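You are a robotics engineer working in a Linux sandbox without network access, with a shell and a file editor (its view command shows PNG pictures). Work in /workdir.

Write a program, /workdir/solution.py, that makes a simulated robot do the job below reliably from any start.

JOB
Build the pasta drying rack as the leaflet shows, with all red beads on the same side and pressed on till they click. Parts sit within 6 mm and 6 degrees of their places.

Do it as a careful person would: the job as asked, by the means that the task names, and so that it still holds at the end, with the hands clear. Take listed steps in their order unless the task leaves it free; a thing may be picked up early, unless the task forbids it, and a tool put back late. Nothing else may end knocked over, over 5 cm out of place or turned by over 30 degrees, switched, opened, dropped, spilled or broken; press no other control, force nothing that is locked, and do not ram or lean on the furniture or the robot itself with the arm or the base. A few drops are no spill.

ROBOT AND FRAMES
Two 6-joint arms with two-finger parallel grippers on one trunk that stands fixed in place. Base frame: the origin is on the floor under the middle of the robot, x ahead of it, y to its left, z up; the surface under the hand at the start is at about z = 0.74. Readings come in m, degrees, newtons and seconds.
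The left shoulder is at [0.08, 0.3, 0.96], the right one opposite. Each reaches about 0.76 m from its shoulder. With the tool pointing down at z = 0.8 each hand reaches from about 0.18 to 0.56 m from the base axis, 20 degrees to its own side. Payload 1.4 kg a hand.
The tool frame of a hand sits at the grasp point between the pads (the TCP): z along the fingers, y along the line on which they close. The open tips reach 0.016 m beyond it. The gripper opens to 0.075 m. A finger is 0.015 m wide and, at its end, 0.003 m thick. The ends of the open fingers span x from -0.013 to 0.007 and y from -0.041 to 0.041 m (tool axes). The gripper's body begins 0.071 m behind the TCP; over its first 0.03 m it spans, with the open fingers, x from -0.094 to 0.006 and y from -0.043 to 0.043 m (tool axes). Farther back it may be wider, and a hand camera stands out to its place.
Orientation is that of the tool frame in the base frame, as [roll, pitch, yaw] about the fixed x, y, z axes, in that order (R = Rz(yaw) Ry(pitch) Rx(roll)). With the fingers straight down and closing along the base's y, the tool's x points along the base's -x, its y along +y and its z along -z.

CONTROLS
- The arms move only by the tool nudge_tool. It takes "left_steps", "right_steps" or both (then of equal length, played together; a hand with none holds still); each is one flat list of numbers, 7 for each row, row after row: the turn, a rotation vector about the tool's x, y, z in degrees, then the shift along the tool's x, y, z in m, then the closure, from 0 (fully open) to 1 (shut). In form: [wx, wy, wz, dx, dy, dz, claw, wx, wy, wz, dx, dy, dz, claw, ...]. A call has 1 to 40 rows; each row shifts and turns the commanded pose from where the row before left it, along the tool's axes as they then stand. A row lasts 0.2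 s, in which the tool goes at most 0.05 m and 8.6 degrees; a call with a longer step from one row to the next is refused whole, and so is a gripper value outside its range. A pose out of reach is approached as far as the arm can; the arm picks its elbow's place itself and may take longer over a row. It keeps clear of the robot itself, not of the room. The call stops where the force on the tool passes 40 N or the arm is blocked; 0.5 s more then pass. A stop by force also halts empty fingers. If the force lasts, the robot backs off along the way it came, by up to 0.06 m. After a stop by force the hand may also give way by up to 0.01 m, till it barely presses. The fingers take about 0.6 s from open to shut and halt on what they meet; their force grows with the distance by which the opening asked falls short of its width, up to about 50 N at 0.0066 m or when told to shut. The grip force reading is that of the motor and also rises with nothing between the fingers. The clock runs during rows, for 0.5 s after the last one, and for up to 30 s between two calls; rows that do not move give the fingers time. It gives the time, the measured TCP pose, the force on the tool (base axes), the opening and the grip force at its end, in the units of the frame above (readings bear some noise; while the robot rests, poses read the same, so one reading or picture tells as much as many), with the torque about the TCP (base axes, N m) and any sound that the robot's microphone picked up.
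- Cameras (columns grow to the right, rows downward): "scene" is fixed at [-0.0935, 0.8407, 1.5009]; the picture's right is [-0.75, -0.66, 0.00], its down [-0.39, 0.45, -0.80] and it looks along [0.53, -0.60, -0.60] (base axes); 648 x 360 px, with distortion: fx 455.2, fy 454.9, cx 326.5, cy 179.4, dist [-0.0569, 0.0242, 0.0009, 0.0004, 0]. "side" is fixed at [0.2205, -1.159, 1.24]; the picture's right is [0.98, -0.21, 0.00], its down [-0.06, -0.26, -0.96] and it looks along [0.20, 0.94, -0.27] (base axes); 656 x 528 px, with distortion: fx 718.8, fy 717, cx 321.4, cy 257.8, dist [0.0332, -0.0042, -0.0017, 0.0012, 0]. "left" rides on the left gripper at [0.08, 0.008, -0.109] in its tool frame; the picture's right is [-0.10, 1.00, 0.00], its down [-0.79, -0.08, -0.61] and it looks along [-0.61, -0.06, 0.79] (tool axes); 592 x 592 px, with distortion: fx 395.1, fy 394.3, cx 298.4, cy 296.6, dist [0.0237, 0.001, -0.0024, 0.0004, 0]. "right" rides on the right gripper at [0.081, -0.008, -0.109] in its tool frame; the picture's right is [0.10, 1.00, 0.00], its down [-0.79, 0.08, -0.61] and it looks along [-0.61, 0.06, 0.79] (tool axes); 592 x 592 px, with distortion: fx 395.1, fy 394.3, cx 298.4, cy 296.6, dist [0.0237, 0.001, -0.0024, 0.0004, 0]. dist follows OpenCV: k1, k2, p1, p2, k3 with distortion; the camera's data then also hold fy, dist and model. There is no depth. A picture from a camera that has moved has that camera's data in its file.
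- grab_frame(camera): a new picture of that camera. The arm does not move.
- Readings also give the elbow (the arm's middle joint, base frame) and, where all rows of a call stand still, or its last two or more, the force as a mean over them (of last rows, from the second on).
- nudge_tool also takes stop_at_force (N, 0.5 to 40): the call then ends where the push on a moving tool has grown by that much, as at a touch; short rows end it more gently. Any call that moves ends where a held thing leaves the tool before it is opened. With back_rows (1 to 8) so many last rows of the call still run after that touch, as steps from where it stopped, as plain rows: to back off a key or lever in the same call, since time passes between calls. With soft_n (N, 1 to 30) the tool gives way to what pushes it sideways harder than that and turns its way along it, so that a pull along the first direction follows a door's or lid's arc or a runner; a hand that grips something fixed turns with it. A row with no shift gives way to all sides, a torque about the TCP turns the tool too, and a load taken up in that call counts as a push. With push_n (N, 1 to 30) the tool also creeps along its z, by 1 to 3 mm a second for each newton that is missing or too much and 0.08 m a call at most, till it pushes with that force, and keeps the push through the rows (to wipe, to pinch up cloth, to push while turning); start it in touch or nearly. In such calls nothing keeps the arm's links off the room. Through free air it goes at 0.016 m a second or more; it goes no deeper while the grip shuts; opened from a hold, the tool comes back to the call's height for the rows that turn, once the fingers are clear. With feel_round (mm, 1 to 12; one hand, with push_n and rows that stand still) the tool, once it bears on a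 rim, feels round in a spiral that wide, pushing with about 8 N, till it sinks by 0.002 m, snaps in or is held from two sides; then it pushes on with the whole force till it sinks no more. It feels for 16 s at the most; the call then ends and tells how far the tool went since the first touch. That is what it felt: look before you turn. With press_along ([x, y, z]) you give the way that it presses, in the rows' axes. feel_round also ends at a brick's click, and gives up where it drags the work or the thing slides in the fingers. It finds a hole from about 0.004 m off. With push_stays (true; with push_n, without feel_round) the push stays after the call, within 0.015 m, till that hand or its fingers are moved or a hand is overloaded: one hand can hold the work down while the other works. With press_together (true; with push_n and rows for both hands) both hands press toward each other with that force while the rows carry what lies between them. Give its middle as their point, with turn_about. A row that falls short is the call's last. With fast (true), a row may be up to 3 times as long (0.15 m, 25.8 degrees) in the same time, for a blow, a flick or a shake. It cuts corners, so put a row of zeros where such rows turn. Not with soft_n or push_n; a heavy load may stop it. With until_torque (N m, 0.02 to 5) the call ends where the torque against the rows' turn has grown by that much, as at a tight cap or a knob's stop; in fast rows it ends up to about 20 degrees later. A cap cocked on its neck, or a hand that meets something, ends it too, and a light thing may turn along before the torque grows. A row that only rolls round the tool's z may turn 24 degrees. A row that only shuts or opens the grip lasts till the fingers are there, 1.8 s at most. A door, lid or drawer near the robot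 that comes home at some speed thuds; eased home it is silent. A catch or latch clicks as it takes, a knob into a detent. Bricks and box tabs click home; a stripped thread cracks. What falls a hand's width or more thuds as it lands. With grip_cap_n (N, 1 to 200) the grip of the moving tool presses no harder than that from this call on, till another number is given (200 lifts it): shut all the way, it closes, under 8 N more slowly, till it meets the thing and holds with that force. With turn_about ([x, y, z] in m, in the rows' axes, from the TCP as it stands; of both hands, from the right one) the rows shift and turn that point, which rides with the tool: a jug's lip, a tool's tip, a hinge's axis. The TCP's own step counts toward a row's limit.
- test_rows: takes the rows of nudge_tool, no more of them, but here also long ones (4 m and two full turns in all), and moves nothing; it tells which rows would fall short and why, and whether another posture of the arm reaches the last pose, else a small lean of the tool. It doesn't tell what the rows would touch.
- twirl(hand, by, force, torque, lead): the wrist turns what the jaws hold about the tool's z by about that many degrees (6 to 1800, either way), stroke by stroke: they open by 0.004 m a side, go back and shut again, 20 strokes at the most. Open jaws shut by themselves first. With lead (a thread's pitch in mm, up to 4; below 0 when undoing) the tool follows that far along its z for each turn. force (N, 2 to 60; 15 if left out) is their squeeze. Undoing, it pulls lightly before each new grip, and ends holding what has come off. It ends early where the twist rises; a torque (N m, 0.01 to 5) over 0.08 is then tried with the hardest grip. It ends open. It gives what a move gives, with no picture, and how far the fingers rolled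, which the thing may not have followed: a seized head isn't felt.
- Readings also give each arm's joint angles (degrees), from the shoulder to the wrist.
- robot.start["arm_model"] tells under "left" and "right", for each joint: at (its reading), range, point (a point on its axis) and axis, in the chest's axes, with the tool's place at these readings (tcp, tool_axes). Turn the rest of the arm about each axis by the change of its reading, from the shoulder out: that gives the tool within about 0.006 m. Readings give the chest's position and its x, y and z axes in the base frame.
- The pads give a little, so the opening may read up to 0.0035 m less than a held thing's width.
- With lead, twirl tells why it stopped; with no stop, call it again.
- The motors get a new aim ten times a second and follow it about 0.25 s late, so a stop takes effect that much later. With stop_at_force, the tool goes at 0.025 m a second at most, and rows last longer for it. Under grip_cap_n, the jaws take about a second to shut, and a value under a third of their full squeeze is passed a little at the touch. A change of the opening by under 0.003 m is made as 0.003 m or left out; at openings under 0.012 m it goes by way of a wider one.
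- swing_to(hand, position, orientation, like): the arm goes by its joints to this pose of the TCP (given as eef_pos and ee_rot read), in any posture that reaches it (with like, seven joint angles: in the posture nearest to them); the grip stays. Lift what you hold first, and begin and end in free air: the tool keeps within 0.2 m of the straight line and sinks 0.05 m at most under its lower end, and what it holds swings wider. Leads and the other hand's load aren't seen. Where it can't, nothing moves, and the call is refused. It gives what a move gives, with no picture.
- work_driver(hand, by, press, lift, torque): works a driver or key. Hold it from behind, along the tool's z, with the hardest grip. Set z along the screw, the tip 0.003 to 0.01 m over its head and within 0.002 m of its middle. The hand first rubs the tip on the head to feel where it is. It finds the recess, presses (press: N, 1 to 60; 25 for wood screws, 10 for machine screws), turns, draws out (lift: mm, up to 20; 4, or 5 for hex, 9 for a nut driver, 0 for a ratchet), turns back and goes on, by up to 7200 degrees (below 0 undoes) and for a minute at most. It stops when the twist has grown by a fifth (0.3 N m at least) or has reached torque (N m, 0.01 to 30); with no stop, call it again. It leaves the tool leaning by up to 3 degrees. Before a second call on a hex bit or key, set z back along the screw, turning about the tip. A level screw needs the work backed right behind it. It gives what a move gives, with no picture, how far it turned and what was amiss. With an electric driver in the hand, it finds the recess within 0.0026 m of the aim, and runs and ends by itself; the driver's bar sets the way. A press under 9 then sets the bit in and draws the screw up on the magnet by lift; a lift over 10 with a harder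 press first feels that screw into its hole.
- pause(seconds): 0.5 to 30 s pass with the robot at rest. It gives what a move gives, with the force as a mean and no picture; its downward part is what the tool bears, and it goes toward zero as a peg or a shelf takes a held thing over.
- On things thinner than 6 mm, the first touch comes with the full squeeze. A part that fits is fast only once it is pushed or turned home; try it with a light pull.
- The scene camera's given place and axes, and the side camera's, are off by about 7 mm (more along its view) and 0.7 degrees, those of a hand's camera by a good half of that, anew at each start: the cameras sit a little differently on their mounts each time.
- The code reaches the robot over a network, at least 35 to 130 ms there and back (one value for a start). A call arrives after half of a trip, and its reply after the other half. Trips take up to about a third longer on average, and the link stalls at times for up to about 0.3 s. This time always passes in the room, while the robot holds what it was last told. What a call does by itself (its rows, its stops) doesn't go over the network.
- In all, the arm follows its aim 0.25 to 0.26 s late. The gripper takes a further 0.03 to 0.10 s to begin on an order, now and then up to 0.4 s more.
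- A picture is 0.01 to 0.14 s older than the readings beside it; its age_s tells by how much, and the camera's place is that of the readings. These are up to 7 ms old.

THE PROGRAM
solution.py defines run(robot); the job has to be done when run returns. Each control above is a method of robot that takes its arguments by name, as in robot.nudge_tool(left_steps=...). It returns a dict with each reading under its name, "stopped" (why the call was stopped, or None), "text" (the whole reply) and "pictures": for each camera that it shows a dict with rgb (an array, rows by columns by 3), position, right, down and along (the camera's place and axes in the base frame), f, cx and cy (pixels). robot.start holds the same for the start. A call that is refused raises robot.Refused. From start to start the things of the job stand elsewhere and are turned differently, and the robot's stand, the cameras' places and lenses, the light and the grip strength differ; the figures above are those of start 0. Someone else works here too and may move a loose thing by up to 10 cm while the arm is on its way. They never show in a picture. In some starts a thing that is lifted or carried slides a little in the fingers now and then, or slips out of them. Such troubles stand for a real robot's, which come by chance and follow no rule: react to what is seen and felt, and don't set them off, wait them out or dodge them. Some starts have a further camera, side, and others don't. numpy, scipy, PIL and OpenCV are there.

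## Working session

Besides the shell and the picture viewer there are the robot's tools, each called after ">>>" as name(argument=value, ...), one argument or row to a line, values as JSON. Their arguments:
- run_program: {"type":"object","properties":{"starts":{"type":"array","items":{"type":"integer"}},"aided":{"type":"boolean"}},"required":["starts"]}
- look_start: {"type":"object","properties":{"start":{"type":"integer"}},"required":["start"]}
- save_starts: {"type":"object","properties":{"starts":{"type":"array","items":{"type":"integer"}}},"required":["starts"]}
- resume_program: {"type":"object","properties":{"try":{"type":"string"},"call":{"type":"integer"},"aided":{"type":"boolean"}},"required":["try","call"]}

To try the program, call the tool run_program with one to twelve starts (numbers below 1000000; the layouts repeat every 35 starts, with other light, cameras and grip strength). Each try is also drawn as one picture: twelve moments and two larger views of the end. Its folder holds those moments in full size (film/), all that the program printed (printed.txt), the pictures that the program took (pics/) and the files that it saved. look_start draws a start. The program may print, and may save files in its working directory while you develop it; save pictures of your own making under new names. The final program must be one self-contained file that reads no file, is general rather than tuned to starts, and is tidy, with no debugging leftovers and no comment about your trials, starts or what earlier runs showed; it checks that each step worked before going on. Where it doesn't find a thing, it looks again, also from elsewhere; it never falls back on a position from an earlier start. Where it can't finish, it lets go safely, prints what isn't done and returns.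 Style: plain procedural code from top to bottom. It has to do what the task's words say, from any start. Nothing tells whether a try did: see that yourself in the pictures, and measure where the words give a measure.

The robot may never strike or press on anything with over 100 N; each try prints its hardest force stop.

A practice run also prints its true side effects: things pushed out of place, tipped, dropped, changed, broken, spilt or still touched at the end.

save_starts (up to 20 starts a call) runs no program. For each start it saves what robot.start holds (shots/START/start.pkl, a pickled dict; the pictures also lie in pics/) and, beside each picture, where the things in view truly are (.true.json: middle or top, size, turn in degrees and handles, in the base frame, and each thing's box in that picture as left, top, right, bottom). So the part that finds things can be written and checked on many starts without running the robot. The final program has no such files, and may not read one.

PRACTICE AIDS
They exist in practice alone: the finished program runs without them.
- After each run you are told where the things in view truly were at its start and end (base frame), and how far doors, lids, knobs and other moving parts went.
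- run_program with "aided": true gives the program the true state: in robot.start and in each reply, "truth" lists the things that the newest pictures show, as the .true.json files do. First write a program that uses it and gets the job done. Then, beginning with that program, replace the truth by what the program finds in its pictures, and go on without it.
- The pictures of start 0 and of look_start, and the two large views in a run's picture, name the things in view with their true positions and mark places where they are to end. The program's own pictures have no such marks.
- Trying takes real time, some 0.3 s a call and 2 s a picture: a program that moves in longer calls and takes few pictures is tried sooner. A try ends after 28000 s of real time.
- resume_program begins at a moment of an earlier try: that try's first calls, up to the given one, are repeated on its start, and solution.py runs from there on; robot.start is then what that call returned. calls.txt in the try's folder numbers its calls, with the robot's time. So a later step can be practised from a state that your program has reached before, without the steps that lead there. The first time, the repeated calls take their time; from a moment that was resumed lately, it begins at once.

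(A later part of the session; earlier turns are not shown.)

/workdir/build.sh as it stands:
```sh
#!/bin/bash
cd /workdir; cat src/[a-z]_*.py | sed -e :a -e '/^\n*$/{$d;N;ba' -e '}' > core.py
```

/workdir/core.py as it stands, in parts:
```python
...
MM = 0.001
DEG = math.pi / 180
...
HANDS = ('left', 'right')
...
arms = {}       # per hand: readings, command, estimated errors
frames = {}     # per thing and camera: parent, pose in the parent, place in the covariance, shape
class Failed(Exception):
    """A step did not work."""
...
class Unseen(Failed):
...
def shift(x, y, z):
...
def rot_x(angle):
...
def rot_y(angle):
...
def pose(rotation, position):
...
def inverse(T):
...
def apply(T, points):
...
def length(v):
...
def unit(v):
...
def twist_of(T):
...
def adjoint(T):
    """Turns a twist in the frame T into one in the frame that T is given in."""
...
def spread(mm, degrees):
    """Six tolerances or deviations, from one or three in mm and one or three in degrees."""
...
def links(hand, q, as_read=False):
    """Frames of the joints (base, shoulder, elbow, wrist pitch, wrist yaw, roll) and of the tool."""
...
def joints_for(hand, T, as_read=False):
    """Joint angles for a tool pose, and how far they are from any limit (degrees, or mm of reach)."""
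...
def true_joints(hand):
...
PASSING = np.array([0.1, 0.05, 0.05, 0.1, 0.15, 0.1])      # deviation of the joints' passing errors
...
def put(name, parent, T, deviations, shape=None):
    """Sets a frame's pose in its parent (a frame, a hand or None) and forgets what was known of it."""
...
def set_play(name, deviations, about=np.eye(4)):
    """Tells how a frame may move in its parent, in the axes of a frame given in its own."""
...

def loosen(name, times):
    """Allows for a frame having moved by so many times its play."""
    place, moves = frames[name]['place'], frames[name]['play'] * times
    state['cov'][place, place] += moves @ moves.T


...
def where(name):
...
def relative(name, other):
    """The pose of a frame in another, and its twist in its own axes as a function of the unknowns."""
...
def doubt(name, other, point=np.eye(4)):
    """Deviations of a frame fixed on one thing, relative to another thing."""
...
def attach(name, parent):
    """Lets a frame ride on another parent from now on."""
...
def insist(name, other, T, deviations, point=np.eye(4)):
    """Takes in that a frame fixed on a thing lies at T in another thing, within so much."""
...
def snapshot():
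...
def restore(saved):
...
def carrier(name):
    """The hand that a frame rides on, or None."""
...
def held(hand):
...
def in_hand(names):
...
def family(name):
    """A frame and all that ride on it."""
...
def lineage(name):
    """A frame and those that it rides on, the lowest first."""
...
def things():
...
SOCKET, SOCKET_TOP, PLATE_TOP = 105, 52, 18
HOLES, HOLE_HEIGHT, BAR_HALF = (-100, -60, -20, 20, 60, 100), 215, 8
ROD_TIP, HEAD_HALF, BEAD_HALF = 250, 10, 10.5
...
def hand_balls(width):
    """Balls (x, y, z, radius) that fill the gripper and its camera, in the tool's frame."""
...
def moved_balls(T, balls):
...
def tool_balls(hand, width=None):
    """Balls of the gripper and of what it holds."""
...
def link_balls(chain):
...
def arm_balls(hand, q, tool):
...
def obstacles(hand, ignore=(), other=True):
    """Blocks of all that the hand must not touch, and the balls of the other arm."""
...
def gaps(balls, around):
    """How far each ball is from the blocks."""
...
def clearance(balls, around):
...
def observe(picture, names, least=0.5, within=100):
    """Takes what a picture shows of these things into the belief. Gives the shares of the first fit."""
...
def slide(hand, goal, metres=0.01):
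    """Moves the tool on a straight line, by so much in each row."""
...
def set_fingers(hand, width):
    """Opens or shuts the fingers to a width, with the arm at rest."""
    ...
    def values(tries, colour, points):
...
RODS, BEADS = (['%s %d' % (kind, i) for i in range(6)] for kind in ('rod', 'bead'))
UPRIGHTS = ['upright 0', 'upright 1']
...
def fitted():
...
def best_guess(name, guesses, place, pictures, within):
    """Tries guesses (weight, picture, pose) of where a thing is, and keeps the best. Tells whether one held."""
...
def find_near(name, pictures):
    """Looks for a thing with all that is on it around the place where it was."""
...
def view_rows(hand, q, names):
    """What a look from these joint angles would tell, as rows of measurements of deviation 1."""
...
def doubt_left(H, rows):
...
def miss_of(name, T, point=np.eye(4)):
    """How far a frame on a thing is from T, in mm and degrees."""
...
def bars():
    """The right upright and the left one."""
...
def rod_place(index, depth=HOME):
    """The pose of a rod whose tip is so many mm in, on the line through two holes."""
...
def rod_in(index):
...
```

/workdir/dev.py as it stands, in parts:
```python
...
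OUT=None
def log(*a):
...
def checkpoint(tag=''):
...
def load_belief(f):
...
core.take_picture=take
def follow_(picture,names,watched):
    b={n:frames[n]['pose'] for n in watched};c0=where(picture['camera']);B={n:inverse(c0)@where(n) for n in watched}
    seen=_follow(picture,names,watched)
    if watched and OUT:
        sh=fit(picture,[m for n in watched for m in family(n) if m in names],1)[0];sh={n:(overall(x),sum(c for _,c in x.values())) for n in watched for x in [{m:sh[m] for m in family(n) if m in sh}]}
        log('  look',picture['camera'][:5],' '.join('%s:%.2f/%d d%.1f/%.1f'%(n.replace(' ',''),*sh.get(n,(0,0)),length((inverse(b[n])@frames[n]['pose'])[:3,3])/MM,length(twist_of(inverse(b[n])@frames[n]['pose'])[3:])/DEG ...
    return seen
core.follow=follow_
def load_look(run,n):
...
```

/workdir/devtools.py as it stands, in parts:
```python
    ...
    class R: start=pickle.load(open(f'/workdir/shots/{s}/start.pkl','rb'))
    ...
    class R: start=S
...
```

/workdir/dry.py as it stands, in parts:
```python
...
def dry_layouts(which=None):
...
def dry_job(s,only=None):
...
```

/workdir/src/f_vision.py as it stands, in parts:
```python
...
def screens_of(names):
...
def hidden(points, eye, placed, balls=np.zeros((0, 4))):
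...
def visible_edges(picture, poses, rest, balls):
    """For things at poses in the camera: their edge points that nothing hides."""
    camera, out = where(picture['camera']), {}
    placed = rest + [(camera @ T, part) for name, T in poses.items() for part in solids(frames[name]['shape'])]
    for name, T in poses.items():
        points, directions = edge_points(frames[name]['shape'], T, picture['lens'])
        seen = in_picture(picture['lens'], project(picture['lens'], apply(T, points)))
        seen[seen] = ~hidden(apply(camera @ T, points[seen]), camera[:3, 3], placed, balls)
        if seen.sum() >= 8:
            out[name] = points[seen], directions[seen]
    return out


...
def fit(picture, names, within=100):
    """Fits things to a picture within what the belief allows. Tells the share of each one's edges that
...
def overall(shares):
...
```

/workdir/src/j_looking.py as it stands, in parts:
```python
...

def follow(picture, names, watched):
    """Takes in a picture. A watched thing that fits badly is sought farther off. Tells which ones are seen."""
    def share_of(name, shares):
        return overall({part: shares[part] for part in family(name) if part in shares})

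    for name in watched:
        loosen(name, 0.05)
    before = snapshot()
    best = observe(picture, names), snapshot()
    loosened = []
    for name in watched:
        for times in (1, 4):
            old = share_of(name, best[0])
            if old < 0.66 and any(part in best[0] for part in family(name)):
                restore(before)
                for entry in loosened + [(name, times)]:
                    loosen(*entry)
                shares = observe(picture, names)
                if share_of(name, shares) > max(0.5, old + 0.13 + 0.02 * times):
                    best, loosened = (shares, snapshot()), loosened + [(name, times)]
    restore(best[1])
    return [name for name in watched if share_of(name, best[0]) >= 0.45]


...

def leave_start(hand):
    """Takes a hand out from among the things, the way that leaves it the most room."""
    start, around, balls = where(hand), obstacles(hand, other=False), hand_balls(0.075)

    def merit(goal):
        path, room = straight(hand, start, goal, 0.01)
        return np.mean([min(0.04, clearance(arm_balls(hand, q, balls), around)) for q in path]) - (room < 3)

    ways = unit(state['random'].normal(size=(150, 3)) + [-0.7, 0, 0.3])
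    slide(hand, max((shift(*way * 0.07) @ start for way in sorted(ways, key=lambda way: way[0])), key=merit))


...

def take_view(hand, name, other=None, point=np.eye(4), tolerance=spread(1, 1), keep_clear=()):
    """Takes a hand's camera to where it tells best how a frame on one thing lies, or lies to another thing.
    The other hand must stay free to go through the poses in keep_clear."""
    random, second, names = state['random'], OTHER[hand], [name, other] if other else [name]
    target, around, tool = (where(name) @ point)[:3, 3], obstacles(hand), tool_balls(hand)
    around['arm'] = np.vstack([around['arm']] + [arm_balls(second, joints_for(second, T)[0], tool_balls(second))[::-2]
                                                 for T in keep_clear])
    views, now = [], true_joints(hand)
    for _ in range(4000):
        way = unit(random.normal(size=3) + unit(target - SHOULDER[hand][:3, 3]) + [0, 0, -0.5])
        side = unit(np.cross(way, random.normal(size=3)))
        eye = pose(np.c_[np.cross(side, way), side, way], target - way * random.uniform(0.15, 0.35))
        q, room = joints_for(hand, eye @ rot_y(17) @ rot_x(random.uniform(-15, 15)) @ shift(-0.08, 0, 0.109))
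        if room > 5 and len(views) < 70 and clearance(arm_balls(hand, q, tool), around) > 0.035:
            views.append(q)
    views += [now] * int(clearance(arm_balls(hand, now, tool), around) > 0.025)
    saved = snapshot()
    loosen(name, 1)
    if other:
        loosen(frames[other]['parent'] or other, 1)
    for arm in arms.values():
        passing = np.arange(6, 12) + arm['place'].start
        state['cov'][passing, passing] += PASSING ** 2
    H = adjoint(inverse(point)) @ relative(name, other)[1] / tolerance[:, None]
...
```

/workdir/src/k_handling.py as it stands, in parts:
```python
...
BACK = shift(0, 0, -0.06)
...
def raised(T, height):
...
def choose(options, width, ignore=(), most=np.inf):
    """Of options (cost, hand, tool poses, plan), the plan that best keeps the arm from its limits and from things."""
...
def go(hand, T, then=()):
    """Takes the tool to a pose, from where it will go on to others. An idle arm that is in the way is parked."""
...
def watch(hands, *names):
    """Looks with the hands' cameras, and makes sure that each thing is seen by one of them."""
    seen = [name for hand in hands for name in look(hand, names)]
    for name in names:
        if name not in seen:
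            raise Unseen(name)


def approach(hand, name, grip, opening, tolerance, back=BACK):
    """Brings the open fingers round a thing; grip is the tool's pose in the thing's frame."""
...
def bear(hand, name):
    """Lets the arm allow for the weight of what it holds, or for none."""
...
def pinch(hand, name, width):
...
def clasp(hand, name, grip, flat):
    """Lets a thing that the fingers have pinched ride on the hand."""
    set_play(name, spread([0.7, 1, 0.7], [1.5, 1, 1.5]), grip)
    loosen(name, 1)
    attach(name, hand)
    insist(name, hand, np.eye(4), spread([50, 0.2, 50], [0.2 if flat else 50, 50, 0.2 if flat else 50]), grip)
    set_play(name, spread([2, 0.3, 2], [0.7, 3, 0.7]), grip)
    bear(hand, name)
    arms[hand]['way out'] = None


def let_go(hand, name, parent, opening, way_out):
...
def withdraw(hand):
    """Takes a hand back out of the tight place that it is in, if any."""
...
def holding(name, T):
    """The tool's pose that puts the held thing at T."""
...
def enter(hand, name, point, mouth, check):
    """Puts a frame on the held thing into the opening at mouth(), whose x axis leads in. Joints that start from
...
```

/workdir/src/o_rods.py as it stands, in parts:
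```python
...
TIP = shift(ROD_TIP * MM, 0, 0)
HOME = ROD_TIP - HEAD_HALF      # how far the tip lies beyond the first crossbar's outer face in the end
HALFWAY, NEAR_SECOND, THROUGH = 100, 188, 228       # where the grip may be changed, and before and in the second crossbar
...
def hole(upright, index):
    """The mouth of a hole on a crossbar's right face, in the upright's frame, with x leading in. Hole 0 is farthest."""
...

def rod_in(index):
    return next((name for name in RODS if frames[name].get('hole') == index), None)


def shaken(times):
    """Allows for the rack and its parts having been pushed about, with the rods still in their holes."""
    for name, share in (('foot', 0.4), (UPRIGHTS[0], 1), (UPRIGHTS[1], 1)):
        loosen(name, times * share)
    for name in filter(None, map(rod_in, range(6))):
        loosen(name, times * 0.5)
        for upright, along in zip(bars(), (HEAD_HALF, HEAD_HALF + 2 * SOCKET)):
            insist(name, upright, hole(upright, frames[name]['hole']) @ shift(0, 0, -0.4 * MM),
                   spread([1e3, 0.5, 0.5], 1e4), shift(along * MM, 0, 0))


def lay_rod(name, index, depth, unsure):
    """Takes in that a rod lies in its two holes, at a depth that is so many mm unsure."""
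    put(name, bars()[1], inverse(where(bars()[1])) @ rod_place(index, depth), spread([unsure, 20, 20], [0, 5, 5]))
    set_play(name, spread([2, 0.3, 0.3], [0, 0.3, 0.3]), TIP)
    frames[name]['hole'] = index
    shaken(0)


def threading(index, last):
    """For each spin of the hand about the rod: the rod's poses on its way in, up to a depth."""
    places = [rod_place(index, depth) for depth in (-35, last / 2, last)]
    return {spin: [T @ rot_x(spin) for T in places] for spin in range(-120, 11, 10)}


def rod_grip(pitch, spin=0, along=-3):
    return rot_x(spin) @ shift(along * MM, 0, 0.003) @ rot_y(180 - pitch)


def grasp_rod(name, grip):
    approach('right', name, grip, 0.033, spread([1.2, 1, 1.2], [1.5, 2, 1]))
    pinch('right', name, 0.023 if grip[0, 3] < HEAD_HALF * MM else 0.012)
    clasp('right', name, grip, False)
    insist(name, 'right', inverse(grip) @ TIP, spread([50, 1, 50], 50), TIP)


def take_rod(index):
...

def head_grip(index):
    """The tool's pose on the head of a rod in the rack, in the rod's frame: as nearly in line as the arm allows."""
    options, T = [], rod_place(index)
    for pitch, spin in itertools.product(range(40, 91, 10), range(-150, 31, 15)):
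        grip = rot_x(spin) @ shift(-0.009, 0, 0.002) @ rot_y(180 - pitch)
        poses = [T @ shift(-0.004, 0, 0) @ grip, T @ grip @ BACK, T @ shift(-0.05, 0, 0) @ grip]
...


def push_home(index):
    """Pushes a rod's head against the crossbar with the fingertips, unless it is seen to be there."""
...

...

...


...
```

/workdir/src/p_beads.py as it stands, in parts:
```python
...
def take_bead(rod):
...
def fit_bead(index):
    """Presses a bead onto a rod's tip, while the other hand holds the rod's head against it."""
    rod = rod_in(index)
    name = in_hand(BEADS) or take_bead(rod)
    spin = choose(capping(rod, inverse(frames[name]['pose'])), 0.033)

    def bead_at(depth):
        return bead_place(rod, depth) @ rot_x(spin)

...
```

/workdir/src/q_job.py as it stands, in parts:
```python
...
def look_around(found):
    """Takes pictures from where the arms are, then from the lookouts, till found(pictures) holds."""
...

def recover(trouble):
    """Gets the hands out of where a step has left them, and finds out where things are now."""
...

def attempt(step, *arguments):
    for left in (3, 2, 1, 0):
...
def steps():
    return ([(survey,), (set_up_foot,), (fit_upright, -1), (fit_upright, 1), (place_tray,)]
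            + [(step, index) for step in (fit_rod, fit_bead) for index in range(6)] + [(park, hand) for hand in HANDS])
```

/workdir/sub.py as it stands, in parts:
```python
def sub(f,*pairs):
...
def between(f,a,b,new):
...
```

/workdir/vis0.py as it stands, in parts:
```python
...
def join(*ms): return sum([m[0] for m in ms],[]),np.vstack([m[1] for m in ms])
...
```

```bash
cd /workdir && cat > t7.py <<'E'
from dev import *
import re
for run in sys.argv[1:]:
    L=open(f'runs/{run}/out.txt').read().split('\n');out=[]
    for i,l in enumerate(L):
        if ' pushed' in l:
            n=int(l.split()[0]);p=load_look(run,n+1);name=in_hand(RODS)
            if not name: continue
            # belief before the push: last look before it
            m=max(int(x.split()[0]) for x in L[:i] if ' look ' in x);p=load_look(run,m);observe(p,[x for x in fitted() if lineage(x)[0] in('foot',name)])
            tip=where(name)@TIP;up=min(UPRIGHTS,key=lambda u:abs((inverse(where(u))@tip)[0,3]))
            d=doubt(name,up,TIP)[:3]/MM;seen=[x for x in L[i:i+5] if 'seen' in x][0]
            out.append('%d %s %.1f,%.1f %s'%(n,'12'[bars().index(up)],d[1],d[2],'ok' if float(seen.split('[')[1].split()[0])>5 else 'MISS'))
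    print(run,' | '.join(out[:22]))
E
python t7.py 033_start0 033_start26 033_start3
```

```text
033_start0 163 1 0.4,0.5 MISS | 170 1 0.4,0.5 ok | 193 2 0.3,0.3 ok | 236 1 0.5,3.7 MISS | 243 1 0.4,3.1 MISS | 250 1 0.4,3.1 MISS | 257 1 0.4,3.1 MISS | 264 1 0.4,3.2 MISS | 271 1 0.4,3.1 MISS | 284 1 0.3,1.7 MISS | 291 1 0.4,3.0 MISS | 298 1 0.4,3.1 MISS | 305 1 0.4,3.1 MISS | 312 1 0.4,3.2 MISS | 319 1 0.4,3.1 MISS | 332 1 0.4,1.7 MISS | 339 1 0.4,3.1 MISS | 349 1 0.4,2.8 MISS | 356 1 0.4,3.1 MISS | 363 1 0.4,3.2 MISS | 370 1 0.4,3.2 MISS | 383 1 0.4,1.7 MISS
033_start26 228 1 0.4,0.4 ok | 246 2 0.6,0.9 ok | 283 1 0.3,1.1 MISS | 296 1 0.3,0.8 MISS | 306 1 0.3,1.3 MISS | 319 1 0.3,0.8 MISS | 329 1 0.3,1.3 MISS | 342 1 0.3,0.8 ok | 358 2 0.3,0.6 ok | 394 1 0.3,0.4 ok | 416 2 0.4,0.4 ok | 456 1 0.3,0.4 ok | 471 2 0.4,0.4 ok | 506 1 0.3,0.3 ok | 522 2 0.9,0.4 ok | 562 1 0.3,0.4 ok | 584 2 0.4,0.2 ok
033_start3 189 1 0.4,0.5 MISS | 202 1 0.4,0.5 ok | 219 2 0.3,0.4 ok | 253 1 0.3,0.5 MISS | 272 2 0.3,0.4 ok | 309 1 0.4,0.3 ok | 327 2 0.4,0.2 ok | 370 1 0.3,0.4 ok | 389 2 0.3,0.3 ok | 429 1 0.3,0.4 ok | 445 2 0.3,0.3 ok | 482 1 0.4,0.4 ok | 501 2 0.2,0.5 ok
```

```bash
cd /workdir && cat > t8.py <<'E'
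from dev import *
run,n,up=sys.argv[1],int(sys.argv[2]),int(sys.argv[3])
p=load_look(run,n);name=in_hand(RODS);other=bars()[up];hand='left';second='right';names=[name,other];point=TIP
index=sum('hole' in frames[r] for r in RODS)
random=state['random'];tolerance=spread([1.5,.5,.5],1)
target, around, tool = (where(name) @ point)[:3, 3], obstacles(hand), tool_balls(hand)
if len(sys.argv)>4:
    around['arm']=np.vstack([around['arm']]+[arm_balls(second, joints_for(second, shift(*where(name)[:3,0]*d)@where('right'))[0], tool_balls(second))[::-2] for d in(.05,.1)])
views=[];now=true_joints(hand);t=time.time()
for it in range(40000):
    way = unit(random.normal(size=3) + unit(target - SHOULDER[hand][:3, 3]) + [0, 0, -0.5])
    side = unit(np.cross(way, random.normal(size=3)))
    eye = pose(np.c_[np.cross(side, way), side, way], target - way * random.uniform(0.15, 0.35))
    q, room = joints_for(hand, eye @ rot_y(17) @ rot_x(random.uniform(-15, 15)) @ shift(-0.08, 0, 0.109))
    if room > 5 and clearance(arm_balls(hand, q, tool), around) > 0.035:
        views.append((q,eye[:3,3]-target))
        if len(views)==70: print('70 at',it)
        if len(views)==300: break
print(it,len(views),time.time()-t)
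loosen(name,1);loosen('foot',1)
for arm in arms.values():
    passing = np.arange(6, 12) + arm['place'].start
    state['cov'][passing, passing] += PASSING ** 2
H = adjoint(inverse(point)) @ relative(name, other)[1] / tolerance[:, None]
known = view_rows(second, true_joints(second), names) / 2
t=time.time();R=[]
for q,e in views+[(now,where('left camera')[:3,3]-target)]:
    rows=np.vstack([known,view_rows(hand,q,names)]);R.append((doubt_left(H,rows),[doubt_left(H[i:i+1],rows)**.5*tolerance[i]/MM for i in range(3)],e))
print(time.time()-t,'now',R[-1][0],np.round(R[-1][1],2),R[-1][2]);R.sort(key=lambda r:r[0])
for i in(0,1,2,4,8,16,32,64): print(i,round(R[i][0],1),np.round(R[i][1],2),R[i][2])
E
python t8.py 033_start0 231 0 k;python t8.py 033_start26 281 0 k
```

```text
70 at 1700
6353 300 3.9671366214752197
2.225916624069214 now 62.55831048308902 [1.27 0.56 3.78] [-0.06  0.18  0.13]
0 8.8 [0.67 1.17 0.36] [-0.22 -0.08 -0.11]
1 9.6 [0.6  0.46 1.21] [-0.15 -0.05  0.09]
2 10.1 [1.32 1.23 0.39] [-0.15  0.16 -0.09]
4 10.3 [0.53 1.27 0.52] [-0.27  0.   -0.13]
8 11.6 [1.48 1.22 0.7 ] [-0.17  0.15 -0.04]
16 14.1 [1.01 1.35 0.96] [-0.28  0.07 -0.04]
32 16.2 [0.66 1.15 1.42] [-0.32 -0.03  0.06]
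64 19.3 [0.38 1.33 1.53] [-0.33  0.03  0.03]
70 at 1064
4647 300 3.5665090084075928
2.3876683712005615 now 8.712532523818375 [1.06 0.35 1.16] [-0.07  0.25  0.16]
0 4.4 [0.57 0.45 0.55] [-0.18 -0.1   0.04]
1 4.4 [0.57 0.55 0.48] [-0.28 -0.06 -0.02]
2 4.4 [0.71 0.54 0.46] [-0.27 -0.13 -0.01]
4 4.8 [0.74 0.53 0.55] [-0.31 -0.11  0.01]
8 5.3 [0.8  0.53 0.66] [-0.28  0.03  0.03]
16 5.7 [0.86 0.54 0.69] [-0.21  0.14  0.02]
32 6.0 [0.99 0.51 0.75] [-0.22  0.18  0.07]
64 6.6 [0.64 0.4  0.96] [-0.27 -0.05  0.14]
```

```bash
cd /workdir && cat > t9.py <<'E'
from dev import *
import glob,re
run=sys.argv[1]
for l in open(f'runs/{run}/out.txt'):
    m=re.match(r'(\d+) CK step (\d+)',l)
    if m and int(m[2])>=5:
        load_belief(f'runs/{run}/ck_{m[1]}.pkl');print(m[2],where('foot')[:2,3]*1000,[(round(miss_of(rod_in(i),rod_place(i))[0],1),round(doubt(rod_in(i),bars()[0])[0]/MM,1)) for i in range(6) if rod_in(i)])
E
python t9.py 033_start3 | sed 's/np.float64//g'; python t9.py 033_start26 | sed 's/np.float64//g'
```

```text
5 [570.29  41.35] [((-1.8), (0.5))]
6 [569.71  40.42] [((-4.3), (0.5)), ((0.8), (0.7))]
7 [570.23  41.11] [((-17.4), (0.3)), ((-12.7), (0.3)), ((-1.5), (0.2))]
8 [570.32  42.09] [((-19.6), (0.6)), ((-14.0), (0.4)), ((-2.8), (0.3)), ((-0.2), (0.3))]
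9 [570.17  41.45] [((-20.1), (0.7)), ((-16.7), (0.6)), ((-3.0), (1.4)), ((-1.2), (1.2)), ((-0.5), (0.3))]
10 [570.71  41.2 ] [((-19.9), (0.7)), ((-15.6), (0.8)), ((-4.7), (0.5)), ((-2.2), (1.2)), ((-1.4), (0.3)), ((-0.9), (0.3))]
5 [552.35  59.79] [((-0.1), (0.4))]
6 [552.27  59.7 ] [((-2.6), (0.3)), ((-2.3), (0.2))]
7 [551.63  59.99] [((-6.6), (0.4)), ((-6.7), (0.4)), ((-0.2), (0.2))]
8 [550.61  60.5 ] [((-6.6), (0.4)), ((-6.8), (0.3)), ((-0.0), (0.6)), ((-3.2), (0.2))]
9 [551.41  60.09] [((-7.6), (0.4)), ((-7.8), (0.3)), ((-2.9), (0.3)), ((-4.1), (0.2)), ((-0.3), (0.3))]
10 [551.92  60.05] [((-7.2), (0.6)), ((-7.5), (0.5)), ((-3.0), (0.5)), ((-5.0), (0.5)), ((-1.8), (0.4)), ((-2.8), (0.5))]
11 [552.71  61.27] [((-6.0), (1.4)), ((-8.2), (1.2)), ((-3.8), (1.1)), ((-5.5), (1.0)), ((-3.1), (1.2)), ((-3.5), (2.3))]
12 [552.77  61.25] [((-5.2), (1.2)), ((-6.9), (1.1)), ((-4.6), (1.0)), ((-6.3), (0.9)), ((-3.9), (0.9)), ((-5.4), (1.1))]
13 [552.37  60.25] [((-2.6), (1.2)), ((-4.6), (1.0)), ((-2.2), (1.0)), ((-5.1), (1.0)), ((-3.0), (0.9)), ((-4.6), (0.9))]
14 [552.44  61.3 ] [((-2.0), (1.3)), ((-3.5), (1.1)), ((-0.1), (1.1)), ((-5.1), (1.1)), ((-1.4), (1.3)), ((-2.5), (1.3))]
15 [552.06  61.67] [((-4.1), (1.2)), ((-5.2), (1.0)), ((-1.2), (0.8)), ((-5.7), (0.8)), ((-2.6), (1.0)), ((-2.8), (1.1))]
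16 [552.01  60.43] [((-4.3), (2.1)), ((-5.5), (0.9)), ((-1.3), (0.7)), ((-5.1), (0.7)), ((-2.5), (0.9)), ((-3.6), (1.2))]
17 [552.01  60.43] [((-4.3), (2.1)), ((-5.5), (0.9)), ((-1.3), (0.7)), ((-5.1), (0.7)), ((-2.5), (0.9)), ((-3.6), (1.2))]
18 [552.01  60.43] [((-4.3), (2.1)), ((-5.5), (0.9)), ((-1.3), (0.7)), ((-5.1), (0.7)), ((-2.5), (0.9)), ((-3.6), (1.2))]
```

```bash
cd /workdir && cat sub.py && cat t4.py && cat dry.py
```

```text
def sub(f,*pairs):
    f='/workdir/'+f;s=open(f).read()
    for a,b in pairs:
        assert a in s,(f,a)
        s=s.replace(a,b)
    open(f,'w').write(s)
def between(f,a,b,new):
    f='/workdir/'+f;s=open(f).read();i=s.index(a);j=s.index(b,i+1) if b else len(s);open(f,'w').write(s[:i]+new+s[j:])
from top import *
def why(options,width,ignore=()):
    res=[];around={h:obstacles(h,ignore,False) for h in HANDS};F=hand_balls(width)
    for cost,hand,poses,plan in list(options):
        f=[joints_for(hand,T) for T in poses];r=min(x[1] for x in f)
        if r>2:
            g=[gaps(arm_balls(hand,q,F),around[hand]) for q,_ in f];j=int(np.argmin([x.min() for x in g]))
            res.append((g[j].min(),j,int(g[j].argmin())-len(g[j]),r,f[j][0].round(0),poses[j][:3,3],poses[j][:3,2]))
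    res.sort(key=lambda e:-e[0]);print(' options',len(res))
    for e in res[:N]: print('  gap %.3f at %d ball %d room %.0f'%e[:4],*e[4:])
    if STOP: raise SystemExit
STOP=True
_ch=core.choose
def ch(options,width,ignore=(),most=np.inf):
    options=list(options)
    try: return _ch(options,width,ignore,most)
    except NoWay: (most==np.inf and why(options,width,ignore));raise
core.choose=ch
N=3
if __name__=='__main__':
    for s in dry_layouts([int(x) for x in sys.argv[2:]]):
        try: dry_job(s,sys.argv[1])
        except SystemExit: print(s,'stopped');pickle.dump(belief(),open('tmp/stop%d.pkl'%s,'wb'))
"""Runs the steps without a robot, to test the planning."""
from dev import *
def at(hand,q): arms[hand]['q']=q-joint_errors(hand,q-joint_errors(hand,q))
core.glide=lambda hand,path:at(hand,path[-1])
def settle_(hand,goal,tol,point=np.eye(4),tries=0): at(hand,joints_for(hand,goal@inverse(point))[0]);return True
core.settle=settle_
def fingers(hand,w): arms[hand]['width']=w;arms[hand]['closure']=1-w/.075
core.set_fingers=fingers
core.pinch=lambda hand,name,w:fingers(hand,w)
core.look=lambda camera,names:list(things())
core.checkpoint=lambda *a:None
LOG=[]
core.log=lambda *a:LOG.append(a)
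_travel=core.travel
def travel_(hand,*a):
    if not held(hand): arms[hand]['width']=(1-arms[hand]['closure'])*.075
    _travel(hand,*a)
core.travel=travel_
core.press_on=lambda rod:True
_miss=core.miss_of
def miss_(name,T,point=np.eye(4)):
    m=_miss(name,T,point)
    if 'hole' in frames[name] and frames[name]['parent'] in UPRIGHTS: frames[name]['pose']=inverse(where(frames[name]['parent']))@rod_place(frames[name]['hole']);return m*0
    return m
core.miss_of=miss_
core.doubt=lambda *a:np.zeros(6)
_lg=core.let_go
def lg(hand,name,parent,*a):
    _lg(hand,name,parent,*a)
    if 'upright' in name: frames[name]['pose'][2,3]=.018
core.let_go=lg
VIEWS=[False]
_tv=core.take_view
def tv(hand,*a,**k):
    if VIEWS[0]: return _tv(hand,*a,**k)
    if len(a)>1: at(hand,PARK[hand])
core.take_view=tv
def dry_layouts(which=None):
    for s in layouts():
        if which and s not in which: continue
        F=where('foot')[:3,3];a=-40 if s==30 else 0
        put('stand',None,on_table(F[0],F[1],a)@shift(.2 if abs(heading(where('foot'))%180-90)<30 else .22,0,0),spread(1,1));put('leaflet','stand',LEAN,spread(1,1),LEAFLET)
        for h in HANDS: arms[h]['q']=PARK[h].copy();arms[h]['width']=0;arms[h]['closure']=1
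        state['cov']*=.05;state['reply']={'left_ft_force':0,'right_ft_force':0}
        yield s
def dry_job(s,only=None):
    out=[];t=time.time()
    steps=[('F',core.set_up_foot,()),('U',core.fit_upright,(-1,)),('U',core.fit_upright,(1,)),('T',core.place_tray,())]+[('R',core.fit_rod,(i,)) for i in range(6)]+[('B',core.fit_bead,(i,)) for i in range(6)]
    for tag,f,a in steps:
        if only and tag not in only: continue
        LOG.clear()
        try: f(*a);err=''
        except Failed as e:
            err='!'+[x.name for x in traceback.extract_tb(e.__traceback__)][-2][:9]+':'+str(e)[:9]
            if tag in 'FU': out.append(tag+err);break
            for h in HANDS:
                if held(h): frames[held(h)]['lost']=True;frames[[n for n in frames if frames[n]['parent']==h and frames[n]['shape']][0]]['parent']=None
                at(h,PARK[h]);arms[h]['way out']=None
            if tag=='R' and not rod_in(a[0]):
                n=max((n for n in RODS if 'hole' not in frames[n]),key=lambda n:where(n)[1,3]);put(n,bars()[1],inverse(where(bars()[1]))@rod_place(a[0]),spread(1,1));frames[n]['hole']=a[0]
            if tag=='B':
                n=max((n for n in BEADS if frames[n]['parent'] not in RODS),key=lambda n:where(n)[1,3]);r=rod_in(a[0]);put(n,r,inverse(where(r))@bead_place(r),spread(1,1))
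        c=[x[1] for x in LOG if x[0]=='choose']
        if tag=='F': out.append('(%.2f %.2f %d)'%(*where('foot')[:2,3],heading(where('foot'))%180))
        out.append(tag+('/'.join('%.1f'%x for x in c) +str([x[1] for x in LOG if x[0]=='tilt']) if tag=='T' else '%.0f'%max(c) if c else '-')+'h'*any(x[0]=='spin' and x[2]==100 for x in LOG)+err)
    print(s,' '.join(out),'%.0fs'%(time.time()-t),flush=True)
if __name__=='__main__':
    which=[int(x) for x in sys.argv[2:]]
    for s in dry_layouts(which): dry_job(s,sys.argv[1])
```

```bash
cd /workdir && cp -r src src_033 && cat > e1.py <<'E'
from sub import *
between('src/j_looking.py','def follow(','def leave_start(','''def follow(pictures, names, watched):
    """Takes in pictures. A watched thing that fits badly is sought farther off. Tells which ones are seen."""
    def points_of(name, seen):
        return sum(seen[part][1] for part in family(name) if part in seen)

    def share_of(name, shares):
        weights = np.array([1 - 20 / (points_of(name, seen) + 20) for seen in shares])
        return weights @ [overall({part: seen[part] for part in family(name) if part in seen}) for seen in shares] / max(sum(weights), 0.1)

    for name in watched:
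        loosen(name, 0.05)
    before, loosened = snapshot(), []
    first = [observe(picture, names) for picture in pictures]
    best = first, snapshot()
    for name, times in itertools.product(watched, (1, 4)):
        old, points = share_of(name, best[0]), [points_of(name, seen) for seen in first]
        if old < 0.66 and any(points):
            restore(before)
            for entry in loosened + [(name, times)]:
                loosen(*entry)
            shares = [observe(pictures[i], names) for i in np.argsort(points)[::-1]]
            if share_of(name, shares) > max(0.5, old + 0.13 + 0.02 * times):
                best, loosened = (shares, snapshot()), loosened + [(name, times)]
    restore(best[1])
    return [name for name in watched if share_of(name, best[0]) >= 0.42]


def look(cameras, names):
    """Takes pictures of these things, with what they stand on and what stands there too. Tells which are seen."""
    pictures, watched = list(map(take_picture, cameras)), list(dict.fromkeys(part for name in names for part in lineage(name)))
    seen = follow(pictures, [name for name in fitted() if lineage(name)[0] in watched], [name for name in watched if name != 'tray'])
    return seen + follow(list(map(hues, pictures)), ['tray'], ['tray']) if 'tray' in watched else seen


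''')
sub('src/j_looking.py',
('''def take_view(hand, name, other=None, point=np.eye(4), tolerance=spread(1, 1), keep_clear=()):
    """Takes a hand's camera to where it tells best how a frame on one thing lies, or lies to another thing.
    The other hand must stay free to go through the poses in keep_clear."""''',
'''def take_view(hand, name, other=None, point=np.eye(4), tolerance=spread(1, 1), keep_clear=(), times=1):
    """Takes a hand's camera to where it tells best how a frame on one thing lies, or lies to another thing, after
    they have moved by so many times their play. The other hand must stay free to go through the poses in keep_clear."""'''),
('''    around['arm'] = np.vstack([around['arm']] + [arm_balls(second, joints_for(second, T)[0], tool_balls(second))[::-2]
                                                 for T in keep_clear])
''','''    for T in keep_clear:
        around['arm'] = np.vstack([around['arm'], moved_balls(T, tool_balls(second))[::-2],
                                   link_balls(links(second, joints_for(second, T)[0]))[::2]])
'''),
('''    for _ in range(4000):''','''    for _ in range(5000):'''),
('''        if room > 5 and len(views) < 70 and clearance(arm_balls(hand, q, tool), around) > 0.035:
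            views.append(q)
''','''        if room > 5 and clearance(arm_balls(hand, q, tool), around) > 0.035:
            views.append(q)
        if len(views) == 90:
            break
'''),
('''    loosen(name, 1)
    if other:
        loosen(frames[other]['parent'] or other, 1)
''','''    loosen(name, times)
    if other:
        loosen(frames[other]['parent'] or other, times)
'''),
("+= PASSING ** 2\n    H","+= (PASSING * times) ** 2\n    H"))
sub('src/k_handling.py',('''    """Looks with the hands' cameras, and makes sure that each thing is seen by one of them."""
    seen = [name for hand in hands for name in look(hand, names)]
''','''    """Looks with the hands' cameras, and makes sure that each thing is seen."""
    seen = look(hands, names)
'''),
('''    """Lets a thing that the fingers have pinched ride on the hand."""
''','''    """Lets a thing that the fingers have pinched ride on the hand."""
    frames[name]['taken from'] = frames[name]['parent'], frames[name]['pose']
'''))
sub('src/f_vision.py',('''        if seen.sum() >= 8:
''','''        if name in RODS:        # the edge of a rod does not show against another rod
            others = screens_of(rod for rod in RODS if rod != name and rod in things())
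            seen[seen] = ~hidden(apply(camera, apply(T, points[seen]) * 3), camera[:3, 3], others)
        if seen.sum() >= 8:
'''))
between('src/o_rods.py','def rod_in(','def head_grip(','''def rod_in(index):
    """The rod that is meant for a hole."""
    return next((name for name in RODS if frames[name].get('hole') == index), None)


def depth_of(name):
    return HOME + miss_of(name, rod_place(frames[name]['hole']))[0]


def rod_at(name, depth):
    return rod_place(frames[name]['hole'], depth) @ rot_x(frames[name]['spin'])


def shaken(times):
    """Allows for the rack and its parts having been pushed about, with the rods still in their holes."""
    for name, share in (('foot', 0.4), (UPRIGHTS[0], 1), (UPRIGHTS[1], 1)):
        loosen(name, times * share)
    for name in RODS:
        if frames[name].get('bars') == 2 and not carrier(name):
            loosen(name, times * 0.5)
            for upright, along in zip(bars(), (HEAD_HALF, HEAD_HALF + 2 * SOCKET)):
                insist(name, upright, hole(upright, frames[name]['hole']) @ shift(0, 0, -0.4 * MM),
                       spread([1e3, 0.5, 0.5], 1e4), shift(along * MM, 0, 0))


def lay_rod(name, depth, unsure):
    """Takes in that a rod lies in its two holes, at a depth that is so many mm unsure."""
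    put(name, bars()[1], inverse(where(bars()[1])) @ rod_place(frames[name]['hole'], depth), spread([unsure, 20, 20], [0, 5, 5]))
    set_play(name, spread([2, 0.3, 0.3], [0, 0.3, 0.3]), TIP)
    shaken(0)


def threading(index, last):
    """For each spin of the hand about the rod: the rod's poses on its way in, up to a depth."""
    places = [rod_place(index, depth) for depth in (-35, last / 2, last)]
    return {spin: [T @ rot_x(spin) for T in places] for spin in range(-120, 11, 10)}


def rod_grip(pitch, spin=0, along=-3):
    return rot_x(spin) @ shift(along * MM, 0, 0.003) @ rot_y(180 - pitch)


def grasp_rod(name, grip):
    approach('right', name, grip, 0.033, spread([1.2, 1, 1.2], [1.5, 2, 1]))
    pinch('right', name, 0.023 if grip[0, 3] < HEAD_HALF * MM else 0.012)
    clasp('right', name, grip, False)
    insist(name, 'right', inverse(grip) @ TIP, spread([50, 1, 50], 50), TIP)


def take_rod(index):
    """Takes a rod by its head, or by its shaft where the head lies too near the trunk."""
    options, loose = [], [rod_in(index)] if rod_in(index) else [name for name in RODS if 'hole' not in frames[name]]
    for last, along, extra in ((THROUGH, -3, 0), (HALFWAY, -3, 2), (HALFWAY, 80, 2.5), (HALFWAY, 120, 3)):
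        ways = threading(index, last)
        for name, pitch, spin in itertools.product(loose, range(-10, 51, 5), ways):
            grip, T = rod_grip(pitch, 0, along), where(name)
            poses = [T @ grip, T @ grip @ BACK, raised(T, 0.04) @ grip] + [U @ grip for U in ways[spin]]
            options.append((extra + abs(pitch - 35) / 40 - T[1, 3], 'right', poses, (name, grip)))
    name, grip = choose(options, 0.033)
    grasp_rod(name, grip)
    frames[name].update(hole=index, bars=0)
    slide('right', raised(where('right'), 0.04))
    watch(['right'], name)


def view_tip(name, times=1):
    """Takes the left camera to where it sees a held rod's tip and the next hole."""
    ahead = [holding(name, rod_at(name, depth)) for depth in np.linspace(depth_of(name) - 25, HOME, 5)]
    arms['left']['closure'] = 1.0
    take_view('left', name, bars()[frames[name]['bars']], TIP, spread([1.5, 0.5, 0.5], 1), ahead, times)


def check_rod(name, pushed):
    """Looks at a held rod and the next hole. Before a push, it looks from more sides till the tip's place is sure."""
    passed = frames[name]['bars']
    upright, rubbed = bars()[min(passed, 1)], max(pushed, 0.25 * passed)
    loosen(name, 0.4 * rubbed)
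    shaken(rubbed)
    watch(HANDS[::-1], name, upright)
    for _ in range(0 if pushed else 2):
        log('  doubt', (doubt(name, upright, TIP)[1:3] / MM).round(1))
        if length(doubt(name, upright, TIP)[1:3]) < 0.75 * MM:
            break
        view_tip(name, 0.1)
        watch(['left'], name, upright)


def advance(name, depth, new_view=False):
    slide('right', holding(name, rod_at(name, depth)), 0.006)
    if new_view:
        view_tip(name)
    check_rod(name, 0.7)
    log('  at', depth, miss_of(name, rod_at(name, depth) @ TIP, TIP).round(1))
    if length(miss_of(name, rod_at(name, depth))[:3]) > 13:
        raise Failed('the %s is stuck' % name)


def leave_rod(name):
    """Lets go of a rod that is through one crossbar or both."""
    depth, passed = min(HOME, depth_of(name)), frames[name]['bars']
    way_out = shift(*-where(name)[:3, 0] * 0.04) @ where('right') if passed == 2 else where('right') @ BACK
    let_go('right', name, bars()[0], 0.033, way_out)
    if passed == 2:
        lay_rod(name, depth, 1.5)
    else:
        set_play(name, spread([2, 0.5, 0.5], [0, 3, 3]), shift((ROD_TIP - depth + BAR_HALF) * MM, 0, 0))
        loosen(name, 2)
    withdraw('right')


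def start_rod(name):
    """Puts a held rod through the first crossbar, and leaves it there if the grip does not suit the rest of the way."""
    by_head = inverse(frames[name]['pose'])[0, 3] < 2 * HEAD_HALF * MM
    frames[name]['spin'], last = choose([(extra, 'right', [holding(name, T) for T in way], (spin, last))
                                         for last, extra in ((HALFWAY, 2), (THROUGH, 0))[:1 + by_head]
                                         for spin, way in threading(frames[name]['hole'], last).items()], 0.033)
    log('spin', frames[name]['spin'], last)
    before = holding(name, rod_at(name, -35))
    go('right', before, [holding(name, rod_at(name, depth)) for depth in (last / 2, last)])
    view_tip(name)
    check_rod(name, 1)
    arms['right']['way out'] = before
    enter('right', name, TIP, lambda: rod_at(name, 0) @ TIP, lambda pushed: check_rod(name, pushed))
    advance(name, 30)
    advance(name, HALFWAY)
    frames[name]['bars'] = 1
    if last == HALFWAY:
        leave_rod(name)


def retake_rod(name):
    """Takes the head of a rod that hangs in the first crossbar, and brings the rod into line."""
    watch(HANDS[::-1], name)
    frames[name]['spin'] = miss_of(name, rod_place(frames[name]['hole']))[3]
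    places = [where(name), rod_at(name, NEAR_SECOND), rod_at(name, THROUGH)]
    grips = [(abs(pitch - 40) / 40, rod_grip(pitch, spin)) for pitch in range(20, 71, 10) for spin in range(-90, 91, 10)]
    grasp_rod(name, choose([(cost, 'right', [places[0] @ grip @ BACK] + [T @ grip for T in places], grip)
                            for cost, grip in grips], 0.033, [name]))
    view_tip(name)
    check_rod(name, 0.5)
    slide('right', holding(name, where(name) @ shift(min(0, NEAR_SECOND - depth_of(name)) * MM, 0, 0)), 0.004)
    advance(name, depth_of(name))


def finish_rod(name):
    """Puts a rod that is through the first crossbar through the second one, and leaves it there."""
    if not carrier(name):
        retake_rod(name)
    advance(name, NEAR_SECOND, True)
    enter('right', name, TIP, lambda: rod_at(name, 2 * SOCKET) @ TIP, lambda pushed: check_rod(name, pushed))
    frames[name]['bars'] = 2
    around, fingers = obstacles('right'), hand_balls(arms['right']['width'])
    advance(name, max(depth for depth in range(THROUGH, HOME + 3) if depth == THROUGH
                      or gaps(moved_balls(holding(name, rod_at(name, depth)), fingers), around).min() > -0.003))
    leave_rod(name)


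''')
between('src/o_rods.py','def push_home(',None,'''def push_home(index, allowed):
    """Pushes a rod's head against the crossbar with the fingertips, unless it is seen to be within so many mm of it."""
    name, grip = rod_in(index), head_grip(index)
    tips = apply(grip, [-0.002, 0, 0.016])

    def tool_for(beyond):
        return rod_place(index, HOME + beyond - HEAD_HALF) @ shift(*-tips) @ grip

    def is_home():
        return HOME - depth_of(name) + doubt(name, bars()[0])[0] / MM < allowed

    for beyond in (3, 5, 7, None):
        if not is_home():
            shaken(1)
            take_view('left', name, bars()[0], np.eye(4), spread([0.5, 3, 3], 5), [tool_for(7)])
            watch(['left'], name, bars()[0])
            log('home', index, miss_of(name, rod_place(index)).round(1), round(doubt(name, bars()[0])[0] / MM, 1))
        if is_home():
            return
        if beyond is None:
            raise Failed('the %s does not go home' % name)
        arms['right']['closure'] = 0.95
        go('right', tool_for(-45), [tool_for(0)])
        watch(['right'], name, bars()[0])
        arms['right']['way out'] = tool_for(-45)
        slide('right', tool_for(beyond), 0.004)
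        withdraw('right')
        lay_rod(name, HOME - 1, 5)


def fit_rod(index):
    """Threads a rod through both crossbars. Earlier rods that have crept out are pushed back."""
    if not in_hand(RODS) and not (rod_in(index) and frames[rod_in(index)]['bars']):
        take_rod(index)
    name = rod_in(index)
    if frames[name]['bars'] == 0:
        start_rod(name)
    if frames[name]['bars'] == 1:
        finish_rod(name)
    for earlier in range(index, -1, -1):
        push_home(earlier, 8)


''')
sub('src/p_beads.py',('''    rod = rod_in(index)
    name = in_hand(BEADS) or take_bead(rod)
''','''    rod = rod_in(index)
    if not in_hand(BEADS):
        push_home(index, 7)
    name = in_hand(BEADS) or take_bead(rod)
'''))
between('src/q_job.py','def recover(','def attempt(','''def find_dropped(name, pictures):
    parent, T = frames[name]['taken from']
    return best_guess(name, [(1, picture, T) for picture in pictures[-3:]],
                      lambda T: put(name, parent, T, spread([5, 5, 1], 3)), pictures, 100)


def recover(trouble):
    """Gets the hands out of where a step has left them, and finds out where things are now."""
    for hand in HANDS:
        name = held(hand)
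        if name and arms[hand]['width'] < arms[hand]['held width'] * 0.5:
            log('DROPPED', name, where(name)[:3, 3])
            attach(name, None)
            frames[name]['lost'] = True
            bear(hand, None)
            checkpoint('dropped')
            slide(hand, raised(where(hand), 0.04))
            if not look_around(lambda pictures: find_dropped(name, pictures)):
                raise Failed('the %s was dropped' % name)
        elif name and frames[name].get('bars'):
            leave_rod(name)
        elif not name and arms[hand].get('way out') is not None:
            set_fingers(hand, max(0.033, arms[hand]['width']))
        withdraw(hand)
    if isinstance(trouble, Unseen):
        lowest = lineage(trouble.name)[0]
        if not carrier(lowest) and not look_around(lambda pictures: find_near(lowest, pictures)):
            raise Failed('the %s is not found again' % lowest)


''')
sub('src/q_job.py',("for index in range(6)] + [(park","for index in range(6)]\n            + [(push_home, index, 4.5) for index in range(6)] + [(park"))
between('dev.py','def follow_(','core.follow=','''def follow_(pictures,names,watched):
    b={n:frames[n]['pose'] for n in watched}
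    seen=_follow(pictures,names,watched)
    if watched and OUT:
        S=[]
        for picture in pictures:
            sh=fit(picture,[m for m in names if lineage(m)[0] in watched],1)[0];S.append({n:(overall(x),sum(c for _,c in x.values())) for n in watched for x in [{m:sh[m] for m in family(n) if m in sh}]})
        log('  look',''.join(p['camera'][0] for p in pictures),' '.join('%s:%s d%.1f/%.1f'%(n.replace(' ',''),','.join('%.2f/%d'%sh[n] for sh in S),length((inverse(b[n])@frames[n]['pose'])[:3,3])/MM,length(twist_of(inverse(b[n])@frames[n]['pose'])[3:])/DEG) for n in watched))
    return seen
''')
sub('dry.py',("if 'hole' in frames[name] and frames[name]['parent'] in UPRIGHTS:","if frames[name].get('bars')==2 and frames[name]['parent'] in UPRIGHTS:"),
("if tag=='R' and not rod_in(a[0]):\n                n=max((n for n in RODS if 'hole' not in frames[n]),key=lambda n:where(n)[1,3]);","if tag=='R':\n                n=rod_in(a[0]) or max((n for n in RODS if 'hole' not in frames[n]),key=lambda n:where(n)[1,3]);frames[n]['bars']=2;"))
E
python e1.py && ./build.sh && grep -n "look(" src/*.py | head && timeout 550 python t4.py FUTRB 44 26 2>&1 | tail -12
```

```text
src/j_looking.py:37:def look(cameras, names):
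src/k_handling.py:60:    seen = look(hands, names)
26 (0.58 0.05 82) F1 U0 U0 T1.1/0.3[0, 0] R3 R3 R3 R3 R3 R3 B3 B3 B3 B3 B3 B3 53s
44 (0.54 0.10 88) F1 U0 U0 T0.7/0.1[0, 0] R4h R4h R4h R4h R4h R4h B3 B3 B3 B2 B2 B2 69s
```

```bash
cd /workdir && cat > e2.py <<'E'
from sub import *
between('src/o_rods.py','def push_home(',None,'''def is_home(index, allowed):
    """Whether a rod's head is surely within so many mm of the crossbar."""
    return HOME - depth_of(rod_in(index)) + doubt(rod_in(index), bars()[0])[0] / MM < allowed


def push_home(index, allowed):
    """Pushes a rod's head against the crossbar with the fingertips, unless it is seen to be within so many mm of it."""
    name, grip = rod_in(index), head_grip(index)
    tips = apply(grip, [-0.002, 0, 0.016])

    def tool_for(beyond):
        return rod_place(index, HOME + beyond - HEAD_HALF) @ shift(*-tips) @ grip

    for beyond in (3, 5, 7, None):
        shaken(1)
        take_view('left', name, bars()[0], np.eye(4), spread([0.5, 3, 3], 5), [tool_for(7)])
        watch(['left'], name, bars()[0])
        log('home', index, miss_of(name, rod_place(index)).round(1), round(doubt(name, bars()[0])[0] / MM, 1))
        if is_home(index, allowed):
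            return
        if beyond is None:
            raise Failed('the %s does not go home' % name)
        arms['right']['closure'] = 0.95
        go('right', tool_for(-45), [tool_for(0)])
        watch(['right'], name, bars()[0])
        arms['right']['way out'] = tool_for(-45)
        slide('right', tool_for(beyond), 0.004)
        withdraw('right')
        lay_rod(name, HOME - 1, 5)


def push_back(indices, allowed):
    """Pushes back the rods that have crept out while the rack was worked on."""
    for index in indices:
        if not is_home(index, allowed):
            push_home(index, allowed)


def fit_rod(index):
    """Threads a rod through both crossbars."""
    if not in_hand(RODS) and not (rod_in(index) and frames[rod_in(index)]['bars']):
        take_rod(index)
    name = rod_in(index)
    if frames[name]['bars'] == 0:
        start_rod(name)
    if frames[name]['bars'] == 1:
        finish_rod(name)
    push_home(index, 6)
    push_back(range(index), 9)


''')
sub('src/p_beads.py',("push_home(index, 7)","push_back([index], 8)"))
sub('src/q_job.py',("[(push_home, index, 4.5) for index in range(6)]","[(push_back, range(6), 5)]"),
('''        if name and arms[hand]['width'] < arms[hand]['held width'] * 0.5:''','''        if name and frames[name].get('bars'):
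            leave_rod(name)
        elif name and arms[hand]['width'] < arms[hand]['held width'] * 0.5:'''),
('''        elif name and frames[name].get('bars'):
            leave_rod(name)
        elif not name''','''        elif not name'''))
E
python e2.py && ./build.sh && cat > t10.py <<'E'
from t4 import *
VIEWS[0]=True
for s in dry_layouts([int(x) for x in sys.argv[2:]]):
    try: dry_job(s,sys.argv[1])
    except SystemExit: print(s,'stopped')
E
(timeout 550 python t10.py FUTRB 0 2>&1 | tail -5) & timeout 550 python t10.py FUTRB 8 2>&1 | tail -5; wait
```

```text
8 (0.66 0.03 92) F1 U2 U0 T2.7/2.2[0, 24] R4 R3 R3 R3 R3 R2 B4 B4 B4 B4 B3 B3 142s
0 (0.60 0.07 84) F2 U0 U0 T1.9/0.5[0, 0] R3h R3h R2 R3 R2 R2 B4 B3 B3 B3 B3 B3 162s
```

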